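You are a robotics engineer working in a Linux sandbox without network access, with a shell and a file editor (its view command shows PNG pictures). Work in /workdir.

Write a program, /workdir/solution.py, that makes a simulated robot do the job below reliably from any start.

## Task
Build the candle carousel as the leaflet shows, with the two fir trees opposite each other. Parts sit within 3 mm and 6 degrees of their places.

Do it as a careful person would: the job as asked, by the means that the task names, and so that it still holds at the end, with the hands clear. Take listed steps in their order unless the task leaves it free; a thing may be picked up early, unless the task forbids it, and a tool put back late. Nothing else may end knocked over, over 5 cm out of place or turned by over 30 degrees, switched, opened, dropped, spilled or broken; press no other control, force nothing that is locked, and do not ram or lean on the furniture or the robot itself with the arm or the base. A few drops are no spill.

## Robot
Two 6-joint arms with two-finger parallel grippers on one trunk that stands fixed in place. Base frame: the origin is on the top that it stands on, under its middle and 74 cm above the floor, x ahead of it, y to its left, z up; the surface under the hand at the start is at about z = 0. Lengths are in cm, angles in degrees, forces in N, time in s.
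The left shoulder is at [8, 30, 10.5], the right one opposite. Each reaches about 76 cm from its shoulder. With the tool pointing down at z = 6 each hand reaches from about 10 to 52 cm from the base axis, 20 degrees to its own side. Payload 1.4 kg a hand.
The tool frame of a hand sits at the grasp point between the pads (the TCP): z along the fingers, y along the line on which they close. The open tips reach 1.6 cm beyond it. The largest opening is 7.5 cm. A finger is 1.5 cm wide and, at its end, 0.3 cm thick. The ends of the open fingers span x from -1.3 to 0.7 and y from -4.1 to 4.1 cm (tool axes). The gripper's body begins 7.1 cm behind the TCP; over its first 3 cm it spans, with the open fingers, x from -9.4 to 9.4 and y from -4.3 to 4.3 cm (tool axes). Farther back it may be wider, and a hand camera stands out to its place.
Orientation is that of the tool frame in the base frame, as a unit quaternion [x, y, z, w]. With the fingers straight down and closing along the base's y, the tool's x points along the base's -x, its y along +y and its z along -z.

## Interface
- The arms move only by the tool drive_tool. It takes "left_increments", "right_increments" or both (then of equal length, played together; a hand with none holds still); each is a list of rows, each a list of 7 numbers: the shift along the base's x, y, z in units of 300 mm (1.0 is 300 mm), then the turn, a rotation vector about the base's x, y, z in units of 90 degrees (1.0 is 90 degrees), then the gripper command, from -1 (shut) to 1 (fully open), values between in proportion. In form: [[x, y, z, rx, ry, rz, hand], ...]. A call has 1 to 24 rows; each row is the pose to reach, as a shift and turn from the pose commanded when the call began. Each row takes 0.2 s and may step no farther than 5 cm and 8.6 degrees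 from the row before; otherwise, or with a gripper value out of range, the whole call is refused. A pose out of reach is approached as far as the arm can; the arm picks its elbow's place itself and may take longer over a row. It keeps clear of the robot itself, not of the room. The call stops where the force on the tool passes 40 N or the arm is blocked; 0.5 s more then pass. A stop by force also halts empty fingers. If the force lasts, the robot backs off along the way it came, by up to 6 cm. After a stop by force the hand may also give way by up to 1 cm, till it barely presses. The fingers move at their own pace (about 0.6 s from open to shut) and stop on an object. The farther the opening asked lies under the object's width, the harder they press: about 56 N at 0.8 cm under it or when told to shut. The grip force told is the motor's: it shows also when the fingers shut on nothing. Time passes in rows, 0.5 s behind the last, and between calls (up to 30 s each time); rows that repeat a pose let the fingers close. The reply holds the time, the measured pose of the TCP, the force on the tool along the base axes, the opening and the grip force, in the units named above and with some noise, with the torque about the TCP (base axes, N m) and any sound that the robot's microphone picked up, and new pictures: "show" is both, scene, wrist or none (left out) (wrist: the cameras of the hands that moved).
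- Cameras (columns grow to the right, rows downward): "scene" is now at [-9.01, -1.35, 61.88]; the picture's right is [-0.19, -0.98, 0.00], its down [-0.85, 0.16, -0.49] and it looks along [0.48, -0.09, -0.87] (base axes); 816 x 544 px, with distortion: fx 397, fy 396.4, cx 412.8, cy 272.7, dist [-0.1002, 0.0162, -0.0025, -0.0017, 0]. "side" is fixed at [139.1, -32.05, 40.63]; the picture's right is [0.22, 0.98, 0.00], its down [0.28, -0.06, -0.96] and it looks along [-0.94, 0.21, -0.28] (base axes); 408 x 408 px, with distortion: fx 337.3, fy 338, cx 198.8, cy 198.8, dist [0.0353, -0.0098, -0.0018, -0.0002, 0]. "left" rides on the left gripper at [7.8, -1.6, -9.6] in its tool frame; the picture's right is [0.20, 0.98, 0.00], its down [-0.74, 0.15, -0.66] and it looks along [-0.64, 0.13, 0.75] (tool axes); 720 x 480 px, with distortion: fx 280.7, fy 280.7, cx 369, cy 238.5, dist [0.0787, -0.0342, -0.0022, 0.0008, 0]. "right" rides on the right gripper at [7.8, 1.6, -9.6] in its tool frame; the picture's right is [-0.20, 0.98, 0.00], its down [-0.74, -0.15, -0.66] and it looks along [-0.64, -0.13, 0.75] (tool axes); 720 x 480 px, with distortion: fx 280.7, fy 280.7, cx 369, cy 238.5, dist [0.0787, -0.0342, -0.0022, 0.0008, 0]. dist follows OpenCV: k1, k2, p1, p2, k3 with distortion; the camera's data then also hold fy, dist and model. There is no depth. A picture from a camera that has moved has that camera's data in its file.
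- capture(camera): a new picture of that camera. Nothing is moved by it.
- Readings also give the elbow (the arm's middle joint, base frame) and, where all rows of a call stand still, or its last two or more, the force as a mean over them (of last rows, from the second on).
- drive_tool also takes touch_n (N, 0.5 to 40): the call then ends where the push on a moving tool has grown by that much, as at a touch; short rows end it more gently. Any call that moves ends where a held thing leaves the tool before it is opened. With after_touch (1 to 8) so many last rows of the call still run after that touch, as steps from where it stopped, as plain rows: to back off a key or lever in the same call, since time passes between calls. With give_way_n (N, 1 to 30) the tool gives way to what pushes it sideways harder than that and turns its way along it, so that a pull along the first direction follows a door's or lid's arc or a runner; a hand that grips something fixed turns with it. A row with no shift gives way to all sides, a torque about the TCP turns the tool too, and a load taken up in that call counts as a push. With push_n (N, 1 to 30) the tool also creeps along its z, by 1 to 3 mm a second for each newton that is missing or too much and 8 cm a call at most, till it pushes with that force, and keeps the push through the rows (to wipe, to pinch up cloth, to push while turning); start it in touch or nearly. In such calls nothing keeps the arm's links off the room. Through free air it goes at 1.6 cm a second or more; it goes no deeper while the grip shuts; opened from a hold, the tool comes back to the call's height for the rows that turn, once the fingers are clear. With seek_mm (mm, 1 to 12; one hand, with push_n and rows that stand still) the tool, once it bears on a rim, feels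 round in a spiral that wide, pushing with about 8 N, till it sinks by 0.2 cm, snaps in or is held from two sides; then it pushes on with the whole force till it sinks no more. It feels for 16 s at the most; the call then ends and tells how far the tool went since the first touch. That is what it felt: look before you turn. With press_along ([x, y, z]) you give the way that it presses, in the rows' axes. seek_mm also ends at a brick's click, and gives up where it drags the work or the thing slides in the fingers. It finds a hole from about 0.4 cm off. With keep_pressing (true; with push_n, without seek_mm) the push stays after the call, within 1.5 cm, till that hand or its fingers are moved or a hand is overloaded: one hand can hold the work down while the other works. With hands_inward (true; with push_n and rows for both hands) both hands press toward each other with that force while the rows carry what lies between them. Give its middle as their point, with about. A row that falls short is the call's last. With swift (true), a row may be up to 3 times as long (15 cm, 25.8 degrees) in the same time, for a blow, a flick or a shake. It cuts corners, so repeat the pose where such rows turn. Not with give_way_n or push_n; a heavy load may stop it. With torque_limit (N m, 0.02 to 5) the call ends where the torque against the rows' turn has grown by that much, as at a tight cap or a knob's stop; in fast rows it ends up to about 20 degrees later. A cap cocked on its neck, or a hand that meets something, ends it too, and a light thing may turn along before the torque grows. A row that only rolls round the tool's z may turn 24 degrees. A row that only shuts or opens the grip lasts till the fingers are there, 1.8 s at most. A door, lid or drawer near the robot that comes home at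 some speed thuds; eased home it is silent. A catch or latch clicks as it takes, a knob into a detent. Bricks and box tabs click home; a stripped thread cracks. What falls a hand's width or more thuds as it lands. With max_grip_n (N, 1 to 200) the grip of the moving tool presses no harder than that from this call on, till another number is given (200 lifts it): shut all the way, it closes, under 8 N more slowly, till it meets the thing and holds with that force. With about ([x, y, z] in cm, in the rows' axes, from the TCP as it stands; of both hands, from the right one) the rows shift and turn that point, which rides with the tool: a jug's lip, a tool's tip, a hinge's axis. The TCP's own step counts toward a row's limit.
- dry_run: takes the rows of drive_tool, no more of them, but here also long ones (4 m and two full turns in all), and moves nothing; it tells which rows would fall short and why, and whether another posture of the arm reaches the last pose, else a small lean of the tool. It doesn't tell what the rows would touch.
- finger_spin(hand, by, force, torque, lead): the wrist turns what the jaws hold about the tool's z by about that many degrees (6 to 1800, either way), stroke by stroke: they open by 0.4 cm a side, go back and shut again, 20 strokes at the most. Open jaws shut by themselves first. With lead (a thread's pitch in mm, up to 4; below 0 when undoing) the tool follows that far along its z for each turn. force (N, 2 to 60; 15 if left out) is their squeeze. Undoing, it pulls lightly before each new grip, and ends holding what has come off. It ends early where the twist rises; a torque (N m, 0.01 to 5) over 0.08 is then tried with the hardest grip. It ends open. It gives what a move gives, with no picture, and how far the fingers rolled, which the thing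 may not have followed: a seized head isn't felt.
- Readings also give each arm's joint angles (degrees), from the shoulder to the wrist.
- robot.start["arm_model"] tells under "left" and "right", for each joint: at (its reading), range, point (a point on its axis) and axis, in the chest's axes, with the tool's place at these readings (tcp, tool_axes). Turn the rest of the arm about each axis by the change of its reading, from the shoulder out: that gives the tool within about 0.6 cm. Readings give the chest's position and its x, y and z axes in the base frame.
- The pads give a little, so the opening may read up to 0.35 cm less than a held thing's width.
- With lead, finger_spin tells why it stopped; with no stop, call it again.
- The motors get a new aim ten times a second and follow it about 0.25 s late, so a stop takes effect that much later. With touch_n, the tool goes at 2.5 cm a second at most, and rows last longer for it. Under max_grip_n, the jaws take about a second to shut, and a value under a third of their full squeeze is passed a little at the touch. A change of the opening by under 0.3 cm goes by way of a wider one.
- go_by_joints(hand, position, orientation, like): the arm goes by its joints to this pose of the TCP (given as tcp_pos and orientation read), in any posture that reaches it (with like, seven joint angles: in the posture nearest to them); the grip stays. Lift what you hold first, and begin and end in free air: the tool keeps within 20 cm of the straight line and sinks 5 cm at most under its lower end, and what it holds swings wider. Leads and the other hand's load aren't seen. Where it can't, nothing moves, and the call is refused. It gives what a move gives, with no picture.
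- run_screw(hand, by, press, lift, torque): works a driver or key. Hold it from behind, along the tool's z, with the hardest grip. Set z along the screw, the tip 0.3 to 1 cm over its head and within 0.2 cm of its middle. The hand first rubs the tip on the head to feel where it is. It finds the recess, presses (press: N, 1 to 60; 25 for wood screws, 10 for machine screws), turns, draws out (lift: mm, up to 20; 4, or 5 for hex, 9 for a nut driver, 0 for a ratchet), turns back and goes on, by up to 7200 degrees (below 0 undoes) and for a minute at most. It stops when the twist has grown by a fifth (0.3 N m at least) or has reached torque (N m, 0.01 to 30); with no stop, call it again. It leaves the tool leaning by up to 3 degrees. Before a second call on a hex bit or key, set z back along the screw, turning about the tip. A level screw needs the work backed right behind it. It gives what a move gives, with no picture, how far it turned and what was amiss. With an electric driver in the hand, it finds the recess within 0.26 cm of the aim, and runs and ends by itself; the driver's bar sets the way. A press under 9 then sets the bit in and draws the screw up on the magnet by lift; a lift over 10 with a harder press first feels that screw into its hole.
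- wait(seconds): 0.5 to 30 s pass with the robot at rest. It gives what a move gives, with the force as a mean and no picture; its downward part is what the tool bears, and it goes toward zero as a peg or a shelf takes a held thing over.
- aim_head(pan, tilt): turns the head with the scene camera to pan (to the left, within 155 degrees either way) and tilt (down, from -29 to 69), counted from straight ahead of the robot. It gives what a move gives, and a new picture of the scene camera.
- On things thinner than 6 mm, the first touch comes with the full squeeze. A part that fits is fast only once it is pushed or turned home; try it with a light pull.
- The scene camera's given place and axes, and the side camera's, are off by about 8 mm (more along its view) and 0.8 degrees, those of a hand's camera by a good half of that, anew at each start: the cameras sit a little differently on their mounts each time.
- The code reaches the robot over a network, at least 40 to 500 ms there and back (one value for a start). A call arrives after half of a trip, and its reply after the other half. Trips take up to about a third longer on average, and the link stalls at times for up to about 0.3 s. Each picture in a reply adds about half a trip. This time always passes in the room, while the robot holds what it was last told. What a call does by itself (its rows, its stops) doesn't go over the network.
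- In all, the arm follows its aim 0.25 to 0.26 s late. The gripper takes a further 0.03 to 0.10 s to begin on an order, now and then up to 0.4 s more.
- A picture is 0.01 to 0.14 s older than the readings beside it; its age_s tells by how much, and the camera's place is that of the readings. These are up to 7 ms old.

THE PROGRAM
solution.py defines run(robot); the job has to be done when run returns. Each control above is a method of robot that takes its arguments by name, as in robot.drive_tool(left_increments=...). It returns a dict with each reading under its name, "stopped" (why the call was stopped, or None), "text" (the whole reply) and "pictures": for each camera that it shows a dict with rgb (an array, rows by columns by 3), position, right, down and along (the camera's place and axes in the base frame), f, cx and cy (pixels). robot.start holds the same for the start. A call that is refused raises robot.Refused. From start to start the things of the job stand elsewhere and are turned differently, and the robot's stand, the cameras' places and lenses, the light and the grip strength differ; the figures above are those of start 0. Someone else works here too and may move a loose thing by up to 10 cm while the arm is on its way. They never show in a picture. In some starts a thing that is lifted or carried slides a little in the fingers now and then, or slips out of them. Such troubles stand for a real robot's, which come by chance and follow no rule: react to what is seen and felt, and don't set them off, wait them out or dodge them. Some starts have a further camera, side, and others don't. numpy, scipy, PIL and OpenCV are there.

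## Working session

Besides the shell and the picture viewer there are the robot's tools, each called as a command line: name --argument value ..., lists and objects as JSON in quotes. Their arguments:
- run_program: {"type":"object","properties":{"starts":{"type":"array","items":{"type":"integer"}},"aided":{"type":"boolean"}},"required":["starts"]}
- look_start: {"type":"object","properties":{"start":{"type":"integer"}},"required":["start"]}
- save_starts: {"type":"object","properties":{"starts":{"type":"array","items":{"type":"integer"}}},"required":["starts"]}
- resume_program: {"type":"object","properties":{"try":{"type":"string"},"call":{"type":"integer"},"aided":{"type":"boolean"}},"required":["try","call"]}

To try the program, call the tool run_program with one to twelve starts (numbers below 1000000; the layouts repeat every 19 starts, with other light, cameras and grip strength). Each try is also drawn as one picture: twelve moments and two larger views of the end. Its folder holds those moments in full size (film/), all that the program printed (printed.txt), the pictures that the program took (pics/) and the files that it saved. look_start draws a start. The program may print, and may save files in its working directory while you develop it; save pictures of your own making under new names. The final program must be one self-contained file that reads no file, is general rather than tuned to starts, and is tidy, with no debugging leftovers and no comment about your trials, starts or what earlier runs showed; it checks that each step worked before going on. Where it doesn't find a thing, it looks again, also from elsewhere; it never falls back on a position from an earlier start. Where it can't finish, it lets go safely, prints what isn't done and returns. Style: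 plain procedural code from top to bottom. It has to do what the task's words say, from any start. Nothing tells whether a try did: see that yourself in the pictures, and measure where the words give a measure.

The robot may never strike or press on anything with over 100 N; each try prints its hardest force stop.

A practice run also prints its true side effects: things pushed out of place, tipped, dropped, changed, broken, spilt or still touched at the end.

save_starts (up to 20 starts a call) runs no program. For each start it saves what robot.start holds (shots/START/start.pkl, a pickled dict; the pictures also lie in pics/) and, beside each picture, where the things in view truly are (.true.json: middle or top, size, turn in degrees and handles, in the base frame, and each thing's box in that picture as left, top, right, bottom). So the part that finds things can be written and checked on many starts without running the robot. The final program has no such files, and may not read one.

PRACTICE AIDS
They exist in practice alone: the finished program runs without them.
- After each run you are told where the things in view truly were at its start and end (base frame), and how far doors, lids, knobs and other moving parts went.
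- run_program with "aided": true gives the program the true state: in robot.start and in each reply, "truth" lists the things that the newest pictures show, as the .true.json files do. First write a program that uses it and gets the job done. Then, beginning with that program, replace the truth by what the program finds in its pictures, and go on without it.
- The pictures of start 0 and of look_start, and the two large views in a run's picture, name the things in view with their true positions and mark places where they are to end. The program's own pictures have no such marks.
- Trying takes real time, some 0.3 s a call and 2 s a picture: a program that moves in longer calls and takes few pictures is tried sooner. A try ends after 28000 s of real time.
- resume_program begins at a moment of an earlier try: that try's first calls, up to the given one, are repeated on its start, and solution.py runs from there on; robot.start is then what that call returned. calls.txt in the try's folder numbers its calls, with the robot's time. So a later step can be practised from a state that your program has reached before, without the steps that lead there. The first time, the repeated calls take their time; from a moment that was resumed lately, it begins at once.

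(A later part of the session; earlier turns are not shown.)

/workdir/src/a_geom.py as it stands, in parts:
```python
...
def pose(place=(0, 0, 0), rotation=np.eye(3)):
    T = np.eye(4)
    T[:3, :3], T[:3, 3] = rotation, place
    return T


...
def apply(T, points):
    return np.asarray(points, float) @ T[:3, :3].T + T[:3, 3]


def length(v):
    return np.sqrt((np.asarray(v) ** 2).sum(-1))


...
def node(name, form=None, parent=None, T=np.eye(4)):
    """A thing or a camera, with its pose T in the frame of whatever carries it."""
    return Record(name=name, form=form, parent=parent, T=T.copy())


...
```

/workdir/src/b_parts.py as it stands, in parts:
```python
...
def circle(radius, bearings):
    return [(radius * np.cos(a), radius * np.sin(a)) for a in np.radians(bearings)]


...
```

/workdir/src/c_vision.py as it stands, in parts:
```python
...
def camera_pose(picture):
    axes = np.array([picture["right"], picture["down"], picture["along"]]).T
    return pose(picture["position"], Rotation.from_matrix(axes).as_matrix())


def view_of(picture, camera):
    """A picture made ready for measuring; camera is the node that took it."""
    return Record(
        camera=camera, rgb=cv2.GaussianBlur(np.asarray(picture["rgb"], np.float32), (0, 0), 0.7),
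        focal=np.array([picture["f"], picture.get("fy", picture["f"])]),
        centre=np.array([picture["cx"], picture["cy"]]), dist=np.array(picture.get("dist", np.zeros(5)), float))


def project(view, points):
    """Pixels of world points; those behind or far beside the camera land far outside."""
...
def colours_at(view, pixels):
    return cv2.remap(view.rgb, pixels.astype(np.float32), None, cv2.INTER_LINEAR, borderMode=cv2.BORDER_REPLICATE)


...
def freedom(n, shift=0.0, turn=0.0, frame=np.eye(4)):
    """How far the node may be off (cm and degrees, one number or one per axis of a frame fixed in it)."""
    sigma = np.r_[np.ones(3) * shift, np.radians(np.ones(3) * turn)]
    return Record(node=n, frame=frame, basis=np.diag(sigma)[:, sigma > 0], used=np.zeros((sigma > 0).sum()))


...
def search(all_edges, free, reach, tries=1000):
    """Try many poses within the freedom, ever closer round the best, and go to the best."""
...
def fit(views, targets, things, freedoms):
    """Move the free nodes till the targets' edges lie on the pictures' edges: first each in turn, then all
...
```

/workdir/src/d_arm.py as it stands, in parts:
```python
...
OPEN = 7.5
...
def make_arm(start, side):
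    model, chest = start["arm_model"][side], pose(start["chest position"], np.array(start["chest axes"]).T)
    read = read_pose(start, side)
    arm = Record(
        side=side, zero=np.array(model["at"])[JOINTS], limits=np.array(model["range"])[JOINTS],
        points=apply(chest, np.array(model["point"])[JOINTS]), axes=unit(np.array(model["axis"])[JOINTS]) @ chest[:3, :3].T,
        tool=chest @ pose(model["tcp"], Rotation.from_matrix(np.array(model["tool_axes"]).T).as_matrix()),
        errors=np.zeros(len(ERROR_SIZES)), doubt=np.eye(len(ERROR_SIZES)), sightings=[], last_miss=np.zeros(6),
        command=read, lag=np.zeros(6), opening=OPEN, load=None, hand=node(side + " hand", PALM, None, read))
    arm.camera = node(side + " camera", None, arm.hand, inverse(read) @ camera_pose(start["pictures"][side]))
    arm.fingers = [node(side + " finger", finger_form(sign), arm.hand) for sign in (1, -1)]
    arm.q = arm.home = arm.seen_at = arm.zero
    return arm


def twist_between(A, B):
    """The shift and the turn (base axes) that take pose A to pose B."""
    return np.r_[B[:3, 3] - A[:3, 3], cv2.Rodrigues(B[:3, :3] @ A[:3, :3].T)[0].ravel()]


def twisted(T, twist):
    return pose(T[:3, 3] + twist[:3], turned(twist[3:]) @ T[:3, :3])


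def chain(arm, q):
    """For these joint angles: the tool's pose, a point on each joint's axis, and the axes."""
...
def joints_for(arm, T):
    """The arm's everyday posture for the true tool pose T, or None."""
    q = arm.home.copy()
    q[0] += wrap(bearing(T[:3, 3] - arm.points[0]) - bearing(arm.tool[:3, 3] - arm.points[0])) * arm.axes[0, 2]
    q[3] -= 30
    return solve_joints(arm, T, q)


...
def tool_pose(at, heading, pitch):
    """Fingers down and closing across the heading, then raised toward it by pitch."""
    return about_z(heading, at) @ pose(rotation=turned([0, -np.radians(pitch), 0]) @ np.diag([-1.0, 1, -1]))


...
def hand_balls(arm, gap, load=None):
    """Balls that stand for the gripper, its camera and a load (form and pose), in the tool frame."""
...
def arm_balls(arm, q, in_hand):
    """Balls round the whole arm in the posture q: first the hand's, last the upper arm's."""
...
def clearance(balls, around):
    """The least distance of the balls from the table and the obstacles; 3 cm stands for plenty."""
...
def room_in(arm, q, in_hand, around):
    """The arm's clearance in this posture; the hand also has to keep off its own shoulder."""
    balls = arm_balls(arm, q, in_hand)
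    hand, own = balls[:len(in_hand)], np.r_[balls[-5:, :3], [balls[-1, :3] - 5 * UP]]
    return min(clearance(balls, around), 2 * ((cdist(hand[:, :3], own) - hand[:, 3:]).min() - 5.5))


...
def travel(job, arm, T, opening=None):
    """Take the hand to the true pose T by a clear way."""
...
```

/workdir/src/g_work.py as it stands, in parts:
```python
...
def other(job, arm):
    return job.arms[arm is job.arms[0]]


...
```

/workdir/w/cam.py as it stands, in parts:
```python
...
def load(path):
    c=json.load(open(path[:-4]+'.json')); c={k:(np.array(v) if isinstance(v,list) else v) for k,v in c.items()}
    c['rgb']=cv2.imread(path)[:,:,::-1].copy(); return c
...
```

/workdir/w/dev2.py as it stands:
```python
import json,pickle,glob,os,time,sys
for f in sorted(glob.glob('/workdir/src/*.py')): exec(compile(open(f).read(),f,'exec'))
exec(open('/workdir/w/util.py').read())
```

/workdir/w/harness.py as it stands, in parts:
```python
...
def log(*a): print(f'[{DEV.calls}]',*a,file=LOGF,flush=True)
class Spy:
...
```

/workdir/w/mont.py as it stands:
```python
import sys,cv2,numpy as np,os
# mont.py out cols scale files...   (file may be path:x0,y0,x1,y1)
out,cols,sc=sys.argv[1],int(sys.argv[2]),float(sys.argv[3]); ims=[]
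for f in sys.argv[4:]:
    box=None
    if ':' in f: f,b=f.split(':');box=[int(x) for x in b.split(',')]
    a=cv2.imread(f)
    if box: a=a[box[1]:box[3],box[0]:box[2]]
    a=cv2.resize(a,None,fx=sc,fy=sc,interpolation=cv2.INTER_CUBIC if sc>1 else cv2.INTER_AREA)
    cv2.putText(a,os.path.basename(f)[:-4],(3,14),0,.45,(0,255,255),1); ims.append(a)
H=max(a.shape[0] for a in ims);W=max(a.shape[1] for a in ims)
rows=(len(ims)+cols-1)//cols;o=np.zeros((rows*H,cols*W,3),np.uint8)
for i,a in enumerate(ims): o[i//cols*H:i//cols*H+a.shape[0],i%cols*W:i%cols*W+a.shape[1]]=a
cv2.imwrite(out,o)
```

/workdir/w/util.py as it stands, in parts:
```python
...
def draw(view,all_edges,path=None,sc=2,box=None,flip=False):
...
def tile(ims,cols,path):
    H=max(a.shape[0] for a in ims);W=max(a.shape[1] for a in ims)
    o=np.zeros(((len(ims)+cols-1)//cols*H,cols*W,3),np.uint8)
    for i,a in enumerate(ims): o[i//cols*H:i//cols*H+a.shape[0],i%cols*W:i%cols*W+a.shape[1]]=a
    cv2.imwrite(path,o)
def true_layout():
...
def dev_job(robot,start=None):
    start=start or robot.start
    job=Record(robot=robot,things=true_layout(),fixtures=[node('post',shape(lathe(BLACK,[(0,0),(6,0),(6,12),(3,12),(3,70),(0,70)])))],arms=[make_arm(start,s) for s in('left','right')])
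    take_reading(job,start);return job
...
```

View /workdir/runs/017_start2/film.png

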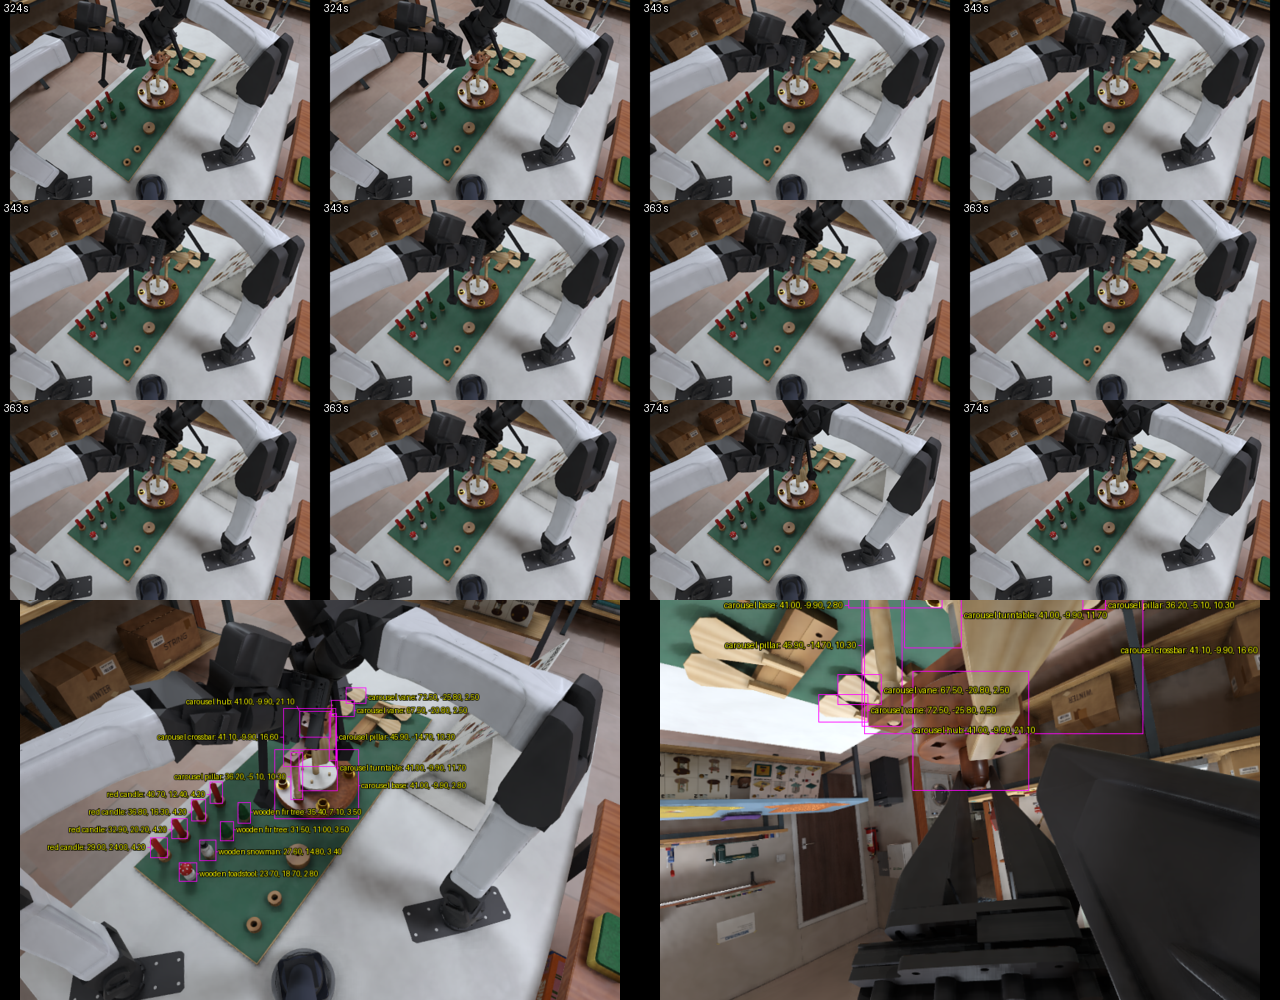

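```bash
cd /workdir; cat > w/x6.py <<'E'
def run_(robot):
    import re
    robot=Spy(robot);job=dev_job(robot);L,R=job.arms;rng=np.random.default_rng(0);out=[]
    def ask(arm,poses):
        rows=[[*map(float,twist_between(arm.command,T)/np.repeat([30,np.pi/2],3)),1.0] for T in poses]
        r=robot._r.dry_run(**{arm.side+'_increments':rows});return r['text']
    def rec(kind,arm,A,B):
        if joints_for(arm,A) is None or joints_for(arm,B) is None: return
        t=ask(arm,[A,B]);o=other(job,arm);out.append((kind,arm.side,A,B,t,o.q,o.gap))
        if len(out)<4 or len(out)%40==0: log(kind,t[:600])
    for k in range(110):
        arm=L;az=rng.uniform(-60,10);pitch=rng.uniform(15,65);z=rng.uniform(2,16);hd=az+rng.uniform(-35,35)
        p=lambda r:np.r_[arm.points[0][:2]+circle(r,[az])[0],z]
        rec('own',arm,tool_pose(p(32),hd,pitch),tool_pose(p(15),hd,pitch))
    for k in range(40):
        arm=L;az=rng.uniform(-95,-75);pitch=rng.uniform(15,50);z=rng.uniform(3,16);hd=az+rng.uniform(-25,25);r=rng.uniform(24,36)
        p=lambda a:np.r_[arm.points[0][:2]+circle(r,[a])[0],z]
        rec('post',arm,tool_pose(p(-50),-50,pitch),tool_pose(p(az-15),hd-15,pitch))
    for P in(tool_pose((41,-9.9,21),45,45),tool_pose((36,-5,12),40,35)):
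        travel(job,R,P)
        for k in range(50):
            hd=rng.uniform(-80,-25);pitch=rng.uniform(35,65);c=P[:3,3]+rng.normal(size=3)*[5,3,4];c[2]=max(c[2],5)
            B=tool_pose(c,hd,pitch);rec('other',L,pose((*circle(-16,[hd])[0],0))@B,B)
    pickle.dump(out,open('dry.pkl','wb'))
E
./mk w/x6.py
```

```text
(no output)
```

run_program --starts '[1]' --aided true

```text
start 1: the program ran to its end; ended at 40 s after 234 calls; force stops 0; side effects: none; picture: runs/018_start1/film.png
truly, at the start (base frame, cm): carousel base middle [41.0, -9.9, 2.8], turned 135.0 degrees; carousel turntable middle [23.3, -2.8, 9.3], turned 135.0 degrees; wooden fir tree middle [35.4, 7.1, 3.5], turned 135.0 degrees; wooden snowman middle [27.6, 14.8, 3.4], turned 135.0 degrees; wooden fir tree middle [31.5, 11.0, 3.5], turned 135.0 degrees; wooden toadstool middle [23.7, 18.7, 2.8], turned 135.0 degrees; red candle middle [40.7, 12.4, 4.2], turned 135.0 degrees; red candle middle [36.8, 16.3, 4.2], turned 135.0 degrees; red candle middle [32.9, 20.2, 4.2], turned 135.0 degrees; red candle middle [29.0, 24.0, 4.2], turned 135.0 degrees; carousel pillar middle [15.6, 2.8, 7.9], turned 135.0 degrees; carousel pillar middle [11.3, 7.1, 7.9], turned 135.0 degrees; carousel crossbar middle [24.4, 8.8, 1.3], turned 135.0 degrees; carousel hub middle [59.0, -7.4, 3.2], turned 135.0 degrees; carousel vane middle [72.5, -25.8, 2.5], turned -135.0 degrees; carousel vane middle [67.5, -20.9, 2.5], turned -135.0 degrees
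truly, at the end (base frame, cm): carousel base middle [41.0, -9.9, 2.8], turned 135.0 degrees; carousel turntable middle [23.3, -2.8, 9.3], turned 135.0 degrees; wooden fir tree middle [35.4, 7.1, 3.5], turned 135.0 degrees; wooden snowman middle [27.6, 14.8, 3.4], turned 135.0 degrees; wooden fir tree middle [31.5, 11.0, 3.5], turned 135.0 degrees; wooden toadstool middle [23.7, 18.7, 2.8], turned 135.0 degrees; red candle middle [40.7, 12.4, 4.2], turned 135.0 degrees; red candle middle [36.8, 16.3, 4.2], turned 135.0 degrees; red candle middle [32.9, 20.2, 4.2], turned 135.0 degrees; red candle middle [29.0, 24.0, 4.2], turned 135.0 degrees; carousel pillar middle [15.6, 2.8, 7.9], turned 135.0 degrees; carousel pillar middle [11.3, 7.1, 7.9], turned 135.0 degrees; carousel crossbar middle [24.4, 8.8, 1.3], turned 135.0 degrees; carousel hub middle [59.0, -7.4, 3.2], turned 135.0 degrees; carousel vane middle [72.5, -25.8, 2.5], turned -135.0 degrees; carousel vane middle [67.5, -20.9, 2.5], turned -135.0 degrees
```

```bash
cd /workdir; cut -c1-420 runs/018_start1/log.txt | head -12; cat > w/t25.py <<'E'
exec(open('/workdir/w/dev2.py').read())
import re
st=pickle.load(open('/workdir/shots/1/start.pkl','rb'));job=dev_job(None,st);L,R=job.arms
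D=pickle.load(open('runs/018_start1/dry.pkl','rb'));from collections import Counter
print(Counter((k,tuple(re.findall(r'row (\d): ([^;]*);',t))) for k,_,A,B,t,*_ in D))
E
OMP_NUM_THREADS=1 python3 w/t25.py
```

```text
[0] own left hand would fall short: row 2 (row 2: the arm would meet the robot's body; short by 0.4 cm and 0.0 degrees; no clear posture reaches the last pose from here; it does with the tool turned by [-9.0, 10.0, -7.0] degrees about the base axes)
[0] own left hand would fall short: row 2 (row 2: the arm would meet the robot's body; short by 4.2 cm and 0.0 degrees; no clear posture reaches the last pose from here; it does with the tool turned by [7.0, 2.0, 13.0] degrees about the base axes)
[0] own left hand would fall short: row 2 (row 2: the arm would meet the robot's body; short by 2.9 cm and 0.0 degrees; no clear posture reaches the last pose from here; it does with the tool turned by [6.0, 10.0, -9.0] degrees about the base axes)
[0] own every row is in reach
[0] own every row is in reach
[0] post left hand would fall short: row 2 (row 2: the arm would meet the robot's body; short by 1.7 cm and 3.0 degrees; no clear posture reaches the last pose from here; it does with the tool turned by [0.0, 13.0, -8.0] degrees about the base axes)
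[1] other left hand would fall short: row 2 (row 2: the arm would meet the other arm; short by 3.0 cm and 0.0 degrees; no clear posture reaches the last pose from here; it does with the tool turned by [-9.0, 4.0, -11.0] degrees about the base axes)
[2] other left hand would fall short: row 2 (row 2: the arm would meet the other arm; short by 5.4 cm and 0.0 degrees; no clear posture reaches the last pose from here; it does with the tool turned by [-20.0, -22.0, 0.0] degrees about the base axes)
Counter({('own', (('2', "the arm would meet the robot's body"),)): 64, ('other', (('2', 'the arm would meet the other arm'),)): 55, ('own', ()): 41, ('post', (('2', "the arm would meet the robot's body"),)): 34, ('other', ()): 31, ('post', ()): 6, ('other', (('1', "the arm would meet the robot's body"),)): 1})
```

```bash
cd /workdir; cat >> w/t25.py <<'E'
from scipy.optimize import least_squares
ih=hand_balls(L,OPEN);rows={'own':[],'post':[],'other':[]}
for k,_,A,B,t,oq,og in D:
    m=re.search(r'row 2: .*short by ([\d.]+) cm and ([\d.]+)',t)
    if 'row 1' in t: continue
    tw=twist_between(B,A);T=twisted(B,tw*float(m[1])/length(tw[:3])) if m else B
    q=joints_for(L,T)
    if q is not None: rows[k].append((T,q,bool(m),oq))
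for k in('own','post'):
    for T,q,hit,oq in rows[k][:26]:
        B=arm_balls(L,q,ih);cam=apply(T,[8.5,-1.6,-10.45]);
        mine=room_in(L,q,ih,([],np.array([[0,0,-99.,0]])));post=clearance(B,(job.fixtures,np.array([[0,0,-99.,0]])))
        print(k,hit,'cam',(cam-[6,30,0]) if k=='own' else cam,'r',round(length(cam[:2]-([6,30] if k=='own' else 0)),1),'mine',round(mine,1),round(post,1),q.round())
c=[]
for T,q,hit,oq in rows['other']:
    a,b=arm_balls(L,q,ih),arm_balls(R,oq,hand_balls(R,OPEN));d=cdist(a[:,:3],b[:,:3])-a[:,3:]-b[:,3];c.append((hit,round(d.min(),1)))
print(sorted(d for h,d in c if h),sorted(d for h,d in c if not h))
pickle.dump(rows,open('w/dryrows.pkl','wb'))
E
OMP_NUM_THREADS=1 python3 w/t25.py | sed 's/np.float64//g' | tail -n +2
```

```text
own True cam [5.5  4.29 7.7 ] r 7.0 mine -1.4 0.9 [  5. -41. 154.  45.  70. -41.]
own True cam [ 6.6  -5.58  8.21] r 8.6 mine 0.6 3.0 [ 28. -67. 157.  37. 125.  23.]
own True cam [ 8.01  3.49 10.88] r 8.7 mine -0.1 3.0 [-21. -47. 142.  63.  30. -66.]
own False cam [ 4.1   2.82 19.79] r 5.0 mine 1.2 3.0 [ -1. -33. 128.  70.  83. -23.]
own True cam [ 8.4  -0.29  8.26] r 8.4 mine -0.0 3.0 [ -3. -43. 153.  28.  84.  -6.]
own False cam [-1.11 -5.15 18.05] r 5.3 mine 1.0 3.0 [ 60. -38. 133.  65.  94.  11.]
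own False cam [ 2.45 -9.62 19.83] r 9.9 mine 3.0 3.0 [ 34. -42. 125.  74. 116.  45.]
own True cam [ 8.23 -1.52 12.43] r 8.4 mine -0.3 3.0 [  6. -48. 145.  37.  80.  -9.]
own True cam [ 6.73 -5.77  9.31] r 8.9 mine 0.3 3.0 [ 40. -50. 152.  29.  72. -16.]
own True cam [ 7.6  -2.91 13.06] r 8.1 mine -0.3 3.0 [ 14. -59. 146.  35.  71. -12.]
own True cam [ 6.2  -1.28 14.88] r 6.3 mine -1.3 3.0 [ 16. -39. 138.  51.  82. -13.]
own True cam [ 7.07 -5.22 11.67] r 8.8 mine 0.2 3.0 [ 36. -54. 147.  36.  60. -22.]
own True cam [ 6.37  3.37 14.03] r 7.2 mine -0.6 3.0 [ -3. -28. 138.  54.  82. -25.]
own True cam [5.84 3.22 4.3 ] r 6.7 mine -3.8 3.0 [-13. -54. 160.  52.  39. -62.]
own True cam [ 5.35 -6.58  9.16] r 8.5 mine -0.1 1.6 [ 33. -28. 148.  36.  93.   6.]
own True cam [  2.2  -12.49   5.33] r 12.7 mine 3.0 3.0 [ 61. -43. 157.  31. 127.  41.]
own False cam [ 0.69 -9.17 17.66] r 9.2 mine 3.0 3.0 [ 38. -36. 133.  66. 101.  32.]
own True cam [ 7.83 -3.34 12.05] r 8.5 mine -0.1 3.0 [ 12. -66. 151.  31.  84.  -3.]
own True cam [ 2.87 -6.43 11.98] r 7.0 mine -1.7 3.0 [ 23. -55. 146.  55. 112.  29.]
own False cam [-0.63 -9.16 11.76] r 9.2 mine 1.4 3.0 [ 72. -54. 143.  68. 138.  61.]
own False cam [-4.   -8.9  14.85] r 9.8 mine 3.0 3.0 [ 93. -49. 134.  75. 139.  65.]
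own False cam [-4.9  -8.23 14.02] r 9.6 mine 3.0 3.0 [110. -48. 135.  83. 148.  78.]
own True cam [-1.99 -7.72 11.48] r 8.0 mine -1.4 3.0 [100. -61. 144.  66. 149.  55.]
own False cam [ 1.26 -8.97 18.76] r 9.1 mine 3.0 3.0 [ 35. -40. 130.  69. 106.  35.]
own False cam [-2.11 -8.91 10.29] r 9.2 mine 1.7 3.0 [ 67. -53. 148.  58. 124.  48.]
own True cam [ 8.36 -1.91 10.43] r 8.6 mine -0.3 3.0 [ 27. -48. 146.  52.  46. -51.]
post True cam [ 1.88 11.91 22.17] r 12.1 mine 3.0 -3.6 [ 93.  -5. 102.  61.  93.   8.]
post True cam [ 6.74 17.34 13.54] r 18.6 mine 3.0 -2.3 [ 88. -23. 133.  39.  83. -12.]
post True cam [ 5.65 13.69 13.3 ] r 14.8 mine 3.0 -3.1 [ 88. -25. 134.  26.  85.  -5.]
post True cam [ 8.29 11.4   8.77] r 14.1 mine 3.0 -2.6 [ 82. -18. 140.  11.  78. -11.]
post True cam [ 5.27  8.62 13.15] r 10.1 mine 3.0 -2.3 [ 85.   7. 113.  44.  92.   6.]
post True cam [ 6.67 10.4  11.09] r 12.4 mine 2.9 -2.5 [ 83.   1. 122.  35.  90.   1.]
post True cam [ 6.3  18.86 17.55] r 19.9 mine 3.0 -1.7 [ 90. -17. 124.  56.  87. -10.]
post True cam [ 6.61 17.03  9.85] r 18.3 mine 3.0 -2.5 [ 85. -31. 145.  23.  81.  -9.]
post True cam [ 6.14 14.16 13.5 ] r 15.4 mine 3.0 -2.7 [ 86. -18. 130.  33.  87.  -4.]
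post True cam [ 4.39 13.26 11.82] r 14.0 mine 3.0 -2.6 [ 87. -16. 132.  29.  94.   5.]
post True cam [ 4.33 13.42 15.84] r 14.1 mine 3.0 -2.5 [ 88. -11. 121.  44.  92.   5.]
post True cam [ 3.75 11.02 19.54] r 11.6 mine 3.0 -3.5 [ 93. -11. 111.  45.  88.  -2.]
post False cam [ 3.77 19.47 16.47] r 19.8 mine 3.0 -0.3 [102. -38. 133.  42.  77. -13.]
post False cam [-3.9   6.34 22.26] r 7.4 mine 3.0 -5.9 [101.   9.  88.  63.  98.  20.]
post True cam [ 1.69 16.46 17.95] r 16.5 mine 3.0 -3.4 [ 96. -23. 123.  47.  95.   8.]
post False cam [ 4.08 16.45 17.77] r 16.9 mine 3.0 -3.8 [ 91. -21. 123.  48.  90.   0.]
post True cam [ 9.09 16.98  8.52] r 19.3 mine 3.0 -1.5 [ 80. -21. 143.  24.  79. -16.]
post True cam [ 3.61 14.08 10.56] r 14.5 mine 3.0 -2.4 [ 88. -19. 137.  26.  97.   9.]
post False cam [ 7.21 17.52 15.84] r 18.9 mine 3.0 -0.9 [ 85. -32. 132.  39.  79. -13.]
post True cam [ 7.43 12.95 14.43] r 14.9 mine 3.0 -2.5 [ 85. -12. 124.  38.  85.  -9.]
post True cam [ 4.17 10.22 15.26] r 11.0 mine 3.0 -2.6 [ 88.  -4. 116.  42.  92.   5.]
post True cam [ 3.53 10.74 18.41] r 11.3 mine 3.0 -3.4 [ 91.  -4. 110.  50.  92.   3.]
post True cam [ 7.48 13.48 11.95] r 15.4 mine 3.0 -2.6 [ 85. -11. 129.  33.  85.  -9.]
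post True cam [ 4.59 15.38  7.86] r 16.1 mine 3.0 -1.7 [ 87. -28. 148.  15.  96.   6.]
post True cam [11.27 20.42  6.28] r 23.3 mine 3.0 3.0 [ 55. -38. 156.  16.  86.  -3.]
post False cam [-2.59 19.91  9.13] r 20.1 mine 3.0 -0.7 [113. -25. 144.  29. 101.  17.]
[(-3.8), (-3.6), (-3.6), (-3.4), (-3.3), (-3.1), (-3.1), (-3.1), (-2.9), (-2.7), (-2.6), (-2.5), (-2.5), (-2.4), (-2.4), (-2.4), (-2.3), (-2.3), (-2.3), (-2.3), (-2.2), (-2.0), (-2.0), (-2.0), (-2.0), (-2.0), (-2.0), (-1.9), (-1.9), (-1.9), (-1.9), (-1.8), (-1.8), (-1.7), (-1.6), (-1.6), (-1.5), (-1.5), (-1.4), (-1.2), (-1.2), (-1.2), (-1.2), (-1.1), (-1.0), (-0.9), (-0.9), (-0.8), (-0.8), (-0.6), (-0.4), (0.4), (0.5), (0.5), (0.6)] [(-3.6), (-3.5), (-2.8), (-2.6), (-2.3), (-2.1), (-2.1), (-2.0), (-2.0), (-2.0), (-1.9), (-1.9), (-1.9), (-1.8), (-1.8), (-1.7), (-1.6), (-1.4), (-1.3), (-1.3), (-1.2), (-1.2), (-1.0), (-0.6), (-0.6), (-0.5), (-0.4), (-0.3), (0.1), (1.4), (2.0)]
```

```bash
cd /workdir; cat > w/t26.py <<'E'
exec(open('/workdir/w/dev2.py').read())
st=pickle.load(open('/workdir/shots/1/start.pkl','rb'));job=dev_job(None,st);L,R=job.arms
rows=pickle.load(open('w/dryrows.pkl','rb'));ih=hand_balls(L,OPEN)
PL=pickle.load(open('runs/016_start1/pl.pkl','rb'));q=PL[-1]['cmd'];rows['own'].append((chain(L,q)[0],q,True,0))
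for T,q,hit,oq in rows['own']:
    mine=room_in(L,q,ih,([],np.array([[0,0,-99.,0]])));cam=apply(T,[8.5,-1.6,-10.45]);_,P,_=chain(L,q)
    if hit and (mine>.3 or q[2]>153) or q[2]>150 and not hit: print(hit,'cam',cam-[6,30,0],round(length(cam[:2]-[6,30]),1),'mine',round(mine,1),q.round(),'wrist-shoulder',round(length(P[3]-P[1]),1),round(length(P[4]-P[1]),1))
E
OMP_NUM_THREADS=1 python3 w/t26.py
```

```text
True cam [5.5  4.29 7.7 ] 7.0 mine -1.4 [  5. -41. 154.  45.  70. -41.] wrist-shoulder 17.4 17.3
True cam [ 6.6  -5.58  8.21] 8.6 mine 0.6 [ 28. -67. 157.  37. 125.  23.] wrist-shoulder 16.4 17.4
True cam [ 8.4  -0.29  8.26] 8.4 mine -0.0 [ -3. -43. 153.  28.  84.  -6.] wrist-shoulder 18.0 20.2
True cam [5.84 3.22 4.3 ] 6.7 mine -3.8 [-13. -54. 160.  52.  39. -62.] wrist-shoulder 15.2 14.0
True cam [  2.2  -12.49   5.33] 12.7 mine 3.0 [ 61. -43. 157.  31. 127.  41.] wrist-shoulder 16.3 18.0
True cam [ 8.34 -0.67  7.88] 8.4 mine 0.0 [ -0. -44. 154.  27.  83.  -7.] wrist-shoulder 17.5 19.8
True cam [ 3.59 -9.93  0.35] 10.6 mine -0.9 [ 61. -58. 173.  18. 133.  32.] wrist-shoulder 9.4 12.6
True cam [  2.82 -12.31   6.6 ] 12.6 mine 3.0 [ 63. -38. 155.  18. 107.  16.] wrist-shoulder 17.1 20.5
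True cam [ 6.47 -4.62  6.35] 8.0 mine -1.4 [ 22. -48. 159.  25.  92.   2.] wrist-shoulder 15.6 18.1
True cam [ 5.76 -2.42  4.17] 6.2 mine -4.7 [ 16. -62. 166.  25.  77. -10.] wrist-shoulder 12.4 14.7
True cam [ 6.23 -8.87  3.13] 10.8 mine 1.8 [ 50. -40. 165.   5.  80.  -8.] wrist-shoulder 13.1 17.7
True cam [8.09 4.01 9.93] 9.0 mine 0.5 [-17. -45. 148.  37.  62. -29.] wrist-shoulder 19.9 21.2
True cam [ 5.17 -7.5  10.35] 9.1 mine 0.7 [ 45. -64. 154.  27.  87.  -1.] wrist-shoulder 17.5 19.9
True cam [ 6.47 -7.17  5.97] 9.7 mine 1.7 [ 44. -53. 161.  18.  70. -14.] wrist-shoulder 14.5 17.8
True cam [8.59 1.11 8.05] 8.7 mine 0.6 [-15. -55. 157.  25.  81.  -6.] wrist-shoulder 16.4 18.9
True cam [ 6.01 -5.8   6.3 ] 8.4 mine -0.3 [ 19. -60. 159.  37. 119.  27.] wrist-shoulder 15.3 16.1
True cam [ 5.71 -4.7   4.14] 7.4 mine -1.8 [ 10. -56. 165.  31. 109.  20.] wrist-shoulder 13.1 14.7
True cam [ 2.51 -7.85  8.18] 8.2 mine -0.0 [ 54. -64. 154.  50. 134.  39.] wrist-shoulder 17.5 16.8
False cam [ 3.25 -7.43  9.69] 8.1 mine 0.4 [ 18. -46. 151.  50. 106.  31.] wrist-shoulder 18.7 18.0
True cam [ 7.67 -3.19  7.  ] 8.3 mine -0.4 [  7. -46. 157.  27.  94.   5.] wrist-shoulder 16.4 18.7
True cam [ 9.14 -1.14 11.74] 9.2 mine 1.0 [  1. -56. 147.  39.  42. -32.] wrist-shoulder 20.5 21.6
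True cam [ 6.09 -0.49  4.16] 6.1 mine -5.0 [  6. -59. 165.  27.  70. -17.] wrist-shoulder 12.9 15.0
True cam [6.34 1.58 4.64] 6.5 mine -4.4 [-17. -67. 164.  32.  52. -27.] wrist-shoulder 13.1 14.5
True cam [ 8.73  2.01 10.23] 9.0 mine 0.3 [ -8. -43. 148.  34.  71. -20.] wrist-shoulder 20.1 21.8
True cam [ 9.07  1.8  11.23] 9.2 mine 0.9 [-14. -54. 148.  36.  50. -28.] wrist-shoulder 20.0 21.4
True cam [7.8  0.86 0.75] 7.9 mine -0.5 [ -3. -43. 164.  47.  29. -77.] wrist-shoulder 13.2 12.6
True cam [  4.16 -11.52   2.52] 12.2 mine 1.2 [ 66. -56. 169.  14. 135.  28.] wrist-shoulder 11.2 14.8
True cam [ 8.94 -0.12  8.84] 8.9 mine 0.7 [ -6. -59. 156.  26.  72. -11.] wrist-shoulder 16.7 19.2
True cam [ 2.24 -8.55  8.88] 8.8 mine 0.7 [ 58. -50. 153.  31. 100.  10.] wrist-shoulder 17.9 19.8
True cam [  2.32 -10.19   7.18] 10.4 mine 3.0 [ 51. -49. 155.  38. 119.  34.] wrist-shoulder 17.0 17.9
```

```bash
cd /workdir
ls shots/1/pics shots/0/pics; python3 w/mont.py w/a.png 2 2 shots/0/pics/000_scene.png:420,20,760,300 shots/0/pics/000_side.png:0,100,340,380 shots/0/pics/000_right.png:0,0,360,240 shots/0/pics/000_right.png:360,0,720,240
```

```text
shots/0/pics:
000_left.json
000_left.png
000_left.true.json
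000_right.json
000_right.png
000_right.true.json
000_scene.json
000_scene.png
000_scene.true.json
000_side.json
000_side.png
000_side.true.json

shots/1/pics:
000_left.json
000_left.png
000_left.true.json
000_right.json
000_right.png
000_right.true.json
000_scene.json
000_scene.png
000_scene.true.json
000_side.json
000_side.png
000_side.true.json
```

View /workdir/w/a.png

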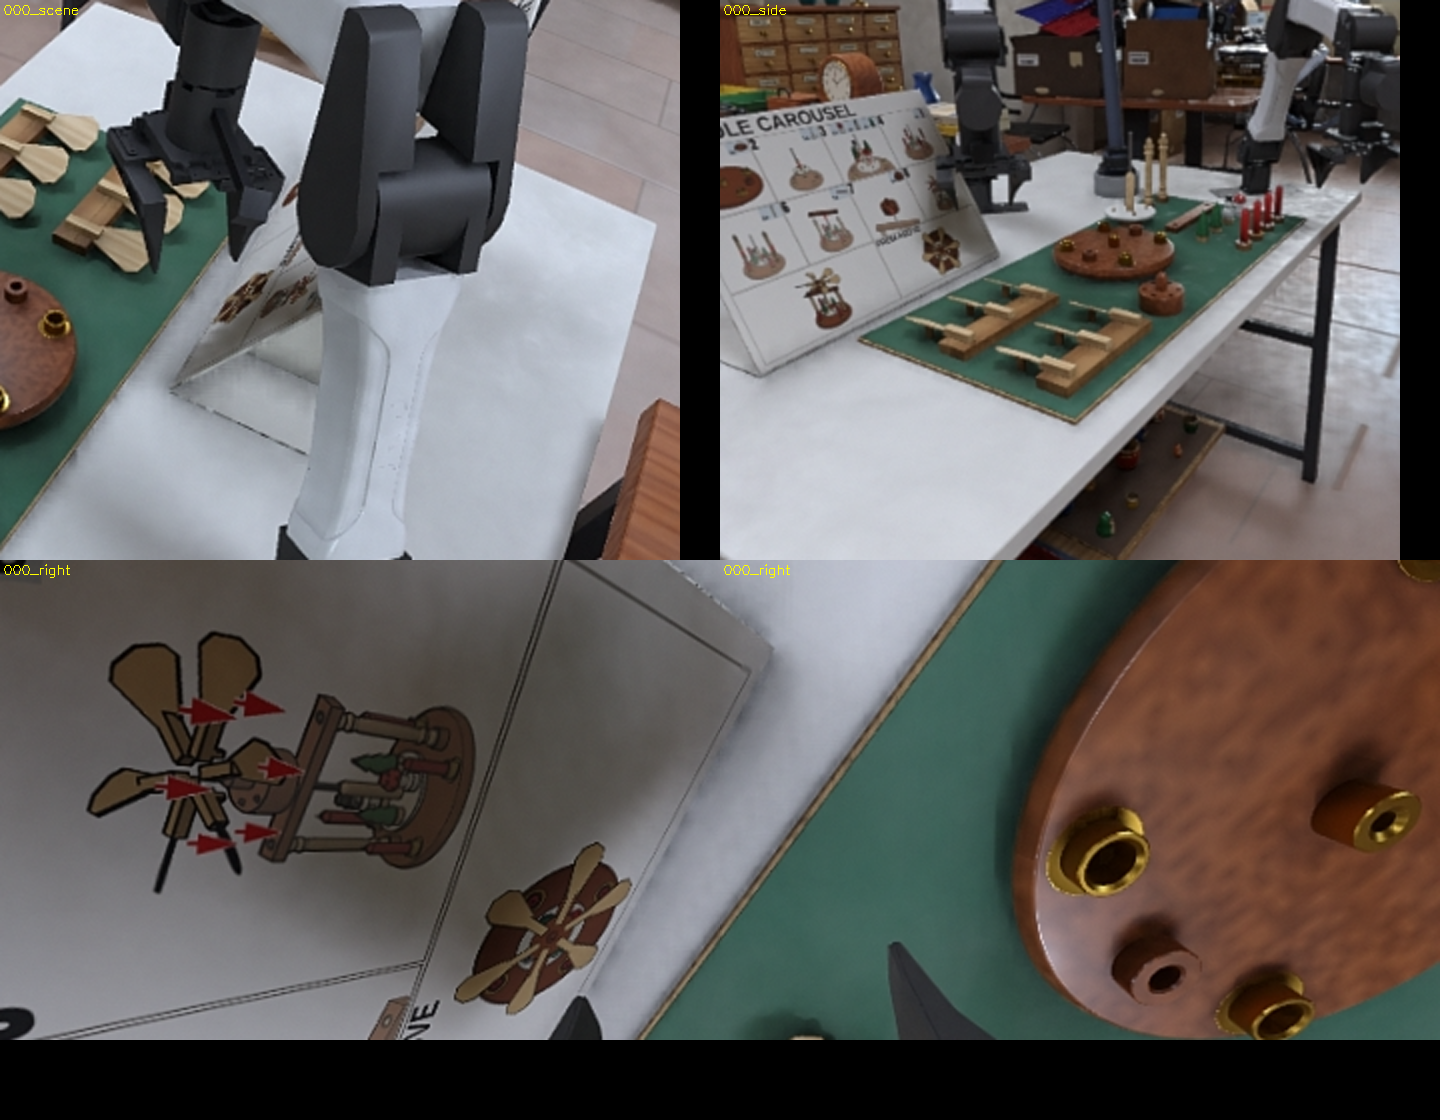

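```bash
cd /workdir; cat > w/t27.py <<'E'
exec(open('/workdir/w/dev2.py').read())
ims=[]
for n in sorted(os.listdir('shots'),key=int):
    st=pickle.load(open(f'shots/{n}/start.pkl','rb'));things=true_layout();P=st['pictures']
    o=[]
    for cam in('scene','side'):
        if cam not in P: continue
        c=node(cam,None,None,camera_pose(P[cam]));v=view_of(P[cam],c);T0=c.T.copy()
        E=fit([v],things,things,[freedom(c,1.2,1.0)])
        if cam=='scene':
            col=lambda p:np.median(colours_at(v,project(v,np.array([p],float)))[0],0)
            g=np.array([(x,y,.7) for x in(46,48,50) for y in(2,4)]);w=np.array([(x,y,0) for x in(18,20,22) for y in(-18,-20)])
            print(n,'felt',col(g).round(),'table',col(w).round(),'tree',col([(35.4,7.1,z) for z in(2.5,3,3.5,4)]+[(31.5,11,z) for z in(2.5,3,3.5,4)]).round(),'base',col([(41+x,-9.9+y,3.1) for x in(-3,3) for y in(-3,3)]).round(),'f',round(P[cam]['f']),'head',st['head pan, tilt'],(twist_between(T0,c.T)*np.repeat([1,57.3],3)).round(1),round(E[0].found.sum()/E[0].weight.sum(),2))
        else: ims.append(cv2.putText(draw(v,[],sc=1),n,(5,20),0,.6,(0,255,255),2));pickle.dump(c.T,open(f'w/side{n}.pkl','wb'))
tile(ims[:12],4,'w/a.png')
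E
OMP_NUM_THREADS=1 python3 w/t27.py
```

```text
0 felt [56. 90. 79.] table [146. 151. 158.] tree [20. 57. 32.] base [125. 101.  98.] f 397 head [-10.9, 60.5] [ 0.2 -0.1  0.3  0.5  0.8 -0.1] 0.61
1 felt [55. 89. 77.] table [151. 153. 160.] tree [24. 62. 36.] base [125.  96.  94.] f 434 head [0.8, 54.9] [ 0.8 -0.2 -0.1  0.3 -0.  -0.1] 0.62
2 felt [52. 90. 79.] table [136. 150. 159.] tree [19. 56. 32.] base [116. 102.  99.] f 469 head [-11.5, 53.0] [-1.3  0.   0.3  0.2  0.1 -0.2] 0.59
3 felt [51. 81. 70.] table [135. 135. 138.] tree [20. 53. 28.] base [113.  85.  80.] f 383 head [5.5, 57.8] [0.1 0.7 1.  0.2 0.5 0.5] 0.61
4 felt [53. 83. 72.] table [144. 143. 149.] tree [19. 55. 30.] base [118.  91.  89.] f 473 head [-2.2, 56.2] [-0.1 -1.1 -0.3 -0.5  0.4  0.4] 0.64
5 felt [57. 94. 80.] table [148. 155. 161.] tree [21. 60. 34.] base [124. 104.  99.] f 424 head [-0.3, 58.6] [-0.5 -0.7  0.8 -0.2  1.1 -0.1] 0.61
6 felt [56. 84. 70.] table [145. 141. 142.] tree [22. 52. 28.] base [121.  89.  82.] f 390 head [10.3, 58.2] [ 0.8 -0.2  0.6 -0.4  0.6 -0.1] 0.59
7 felt [48. 82. 72.] table [127. 138. 144.] tree [18. 57. 32.] base [105.  86.  85.] f 477 head [-1.6, 55.9] [-0.4 -0.4  0.1 -0.1  0.2 -0.2] 0.62
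8 felt [53. 87. 76.] table [138. 142. 148.] tree [21. 59. 32.] base [114.  92.  90.] f 453 head [-12.8, 55.3] [-0.   0.7  0.5  0.1 -0.2  0.6] 0.62
9 felt [54. 86. 74.] table [142. 143. 147.] tree [21. 55. 30.] base [117.  90.  84.] f 430 head [7.1, 53.9] [-0.3  0.5 -0.7 -0.5  0.4 -0.5] 0.64
10 felt [54. 88. 78.] table [139. 145. 153.] tree [19. 54. 31.] base [116.  90.  88.] f 400 head [9.5, 55.0] [-0.8  0.3  1.  -0.5  0.9  0.2] 0.61
11 felt [56. 89. 77.] table [149. 152. 158.] tree [24. 60. 34.] base [123.  97.  95.] f 427 head [-8.5, 58.4] [-0.3  0.4  0.2  0.3  1.  -0.1] 0.62
12 felt [58. 91. 78.] table [154. 154. 157.] tree [24. 60. 32.] base [133. 107. 104.] f 399 head [-10.7, 57.6] [ 0.6 -1.4  0.4  0.2  0.1  0.2] 0.62
13 felt [53. 83. 70.] table [136. 135. 138.] tree [19. 52. 27.] base [116.  88.  82.] f 450 head [7.9, 50.9] [-0.4  0.2  0.4 -0.1 -0.2 -0.5] 0.62
14 felt [56. 93. 80.] table [148. 152. 156.] tree [25. 65. 35.] base [119.  92.  88.] f 425 head [8.8, 51.9] [ 0.6  0.5 -0.5 -0.5 -0.  -0.1] 0.63
15 felt [49. 87. 82.] table [129. 146. 162.] tree [18. 58. 34.] base [104.  92.  96.] f 469 head [-4.7, 55.7] [-1.3  0.7  1.   0.6  0.6  0. ] 0.57
16 felt [54. 86. 75.] table [143. 144. 152.] tree [20. 57. 31.] base [117.  90.  88.] f 390 head [7.9, 50.4] [ 0.1 -0.   0.5  0.7  0.6 -0. ] 0.6
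17 felt [57. 91. 80.] table [154. 156. 163.] tree [24. 67. 36.] base [124.  96.  94.] f 398 head [-3.3, 61.4] [ 0.  -0.   0.5 -0.2  0.5 -0.4] 0.62
18 felt [60. 94. 78.] table [152. 153. 154.] tree [24. 63. 34.] base [125.  97.  89.] f 474 head [-1.5, 55.9] [-0.7  0.9  1.2 -0.5 -0.1 -0.2] 0.64
100 felt [41. 66. 56.] table [110. 110. 112.] tree [15. 43. 21.] base [92. 69. 65.] f 415 head [-2.4, 58.9] [ 0.2  0.4 -0.7  0.  -0.5 -0. ] 0.61
1001 felt [56. 92. 80.] table [142. 150. 157.] tree [22. 59. 34.] base [122. 101.  97.] f 470 head [-1.2, 56.0] [-0.4 -0.2  0.3 -0.3  0.1 -0.3] 0.62
54321 felt [49. 78. 66.] table [127. 128. 131.] tree [18. 51. 27.] base [109.  86.  82.] f 416 head [5.3, 58.9] [-0.5 -1.3  2.2  0.   0.2  0.6] 0.61
777777 felt [54. 85. 73.] table [143. 143. 146.] tree [22. 57. 30.] base [121.  94.  91.] f 463 head [-8.3, 57.0] [ 0.  -0.3 -0.1 -0.6 -0.4 -0.2] 0.62
```

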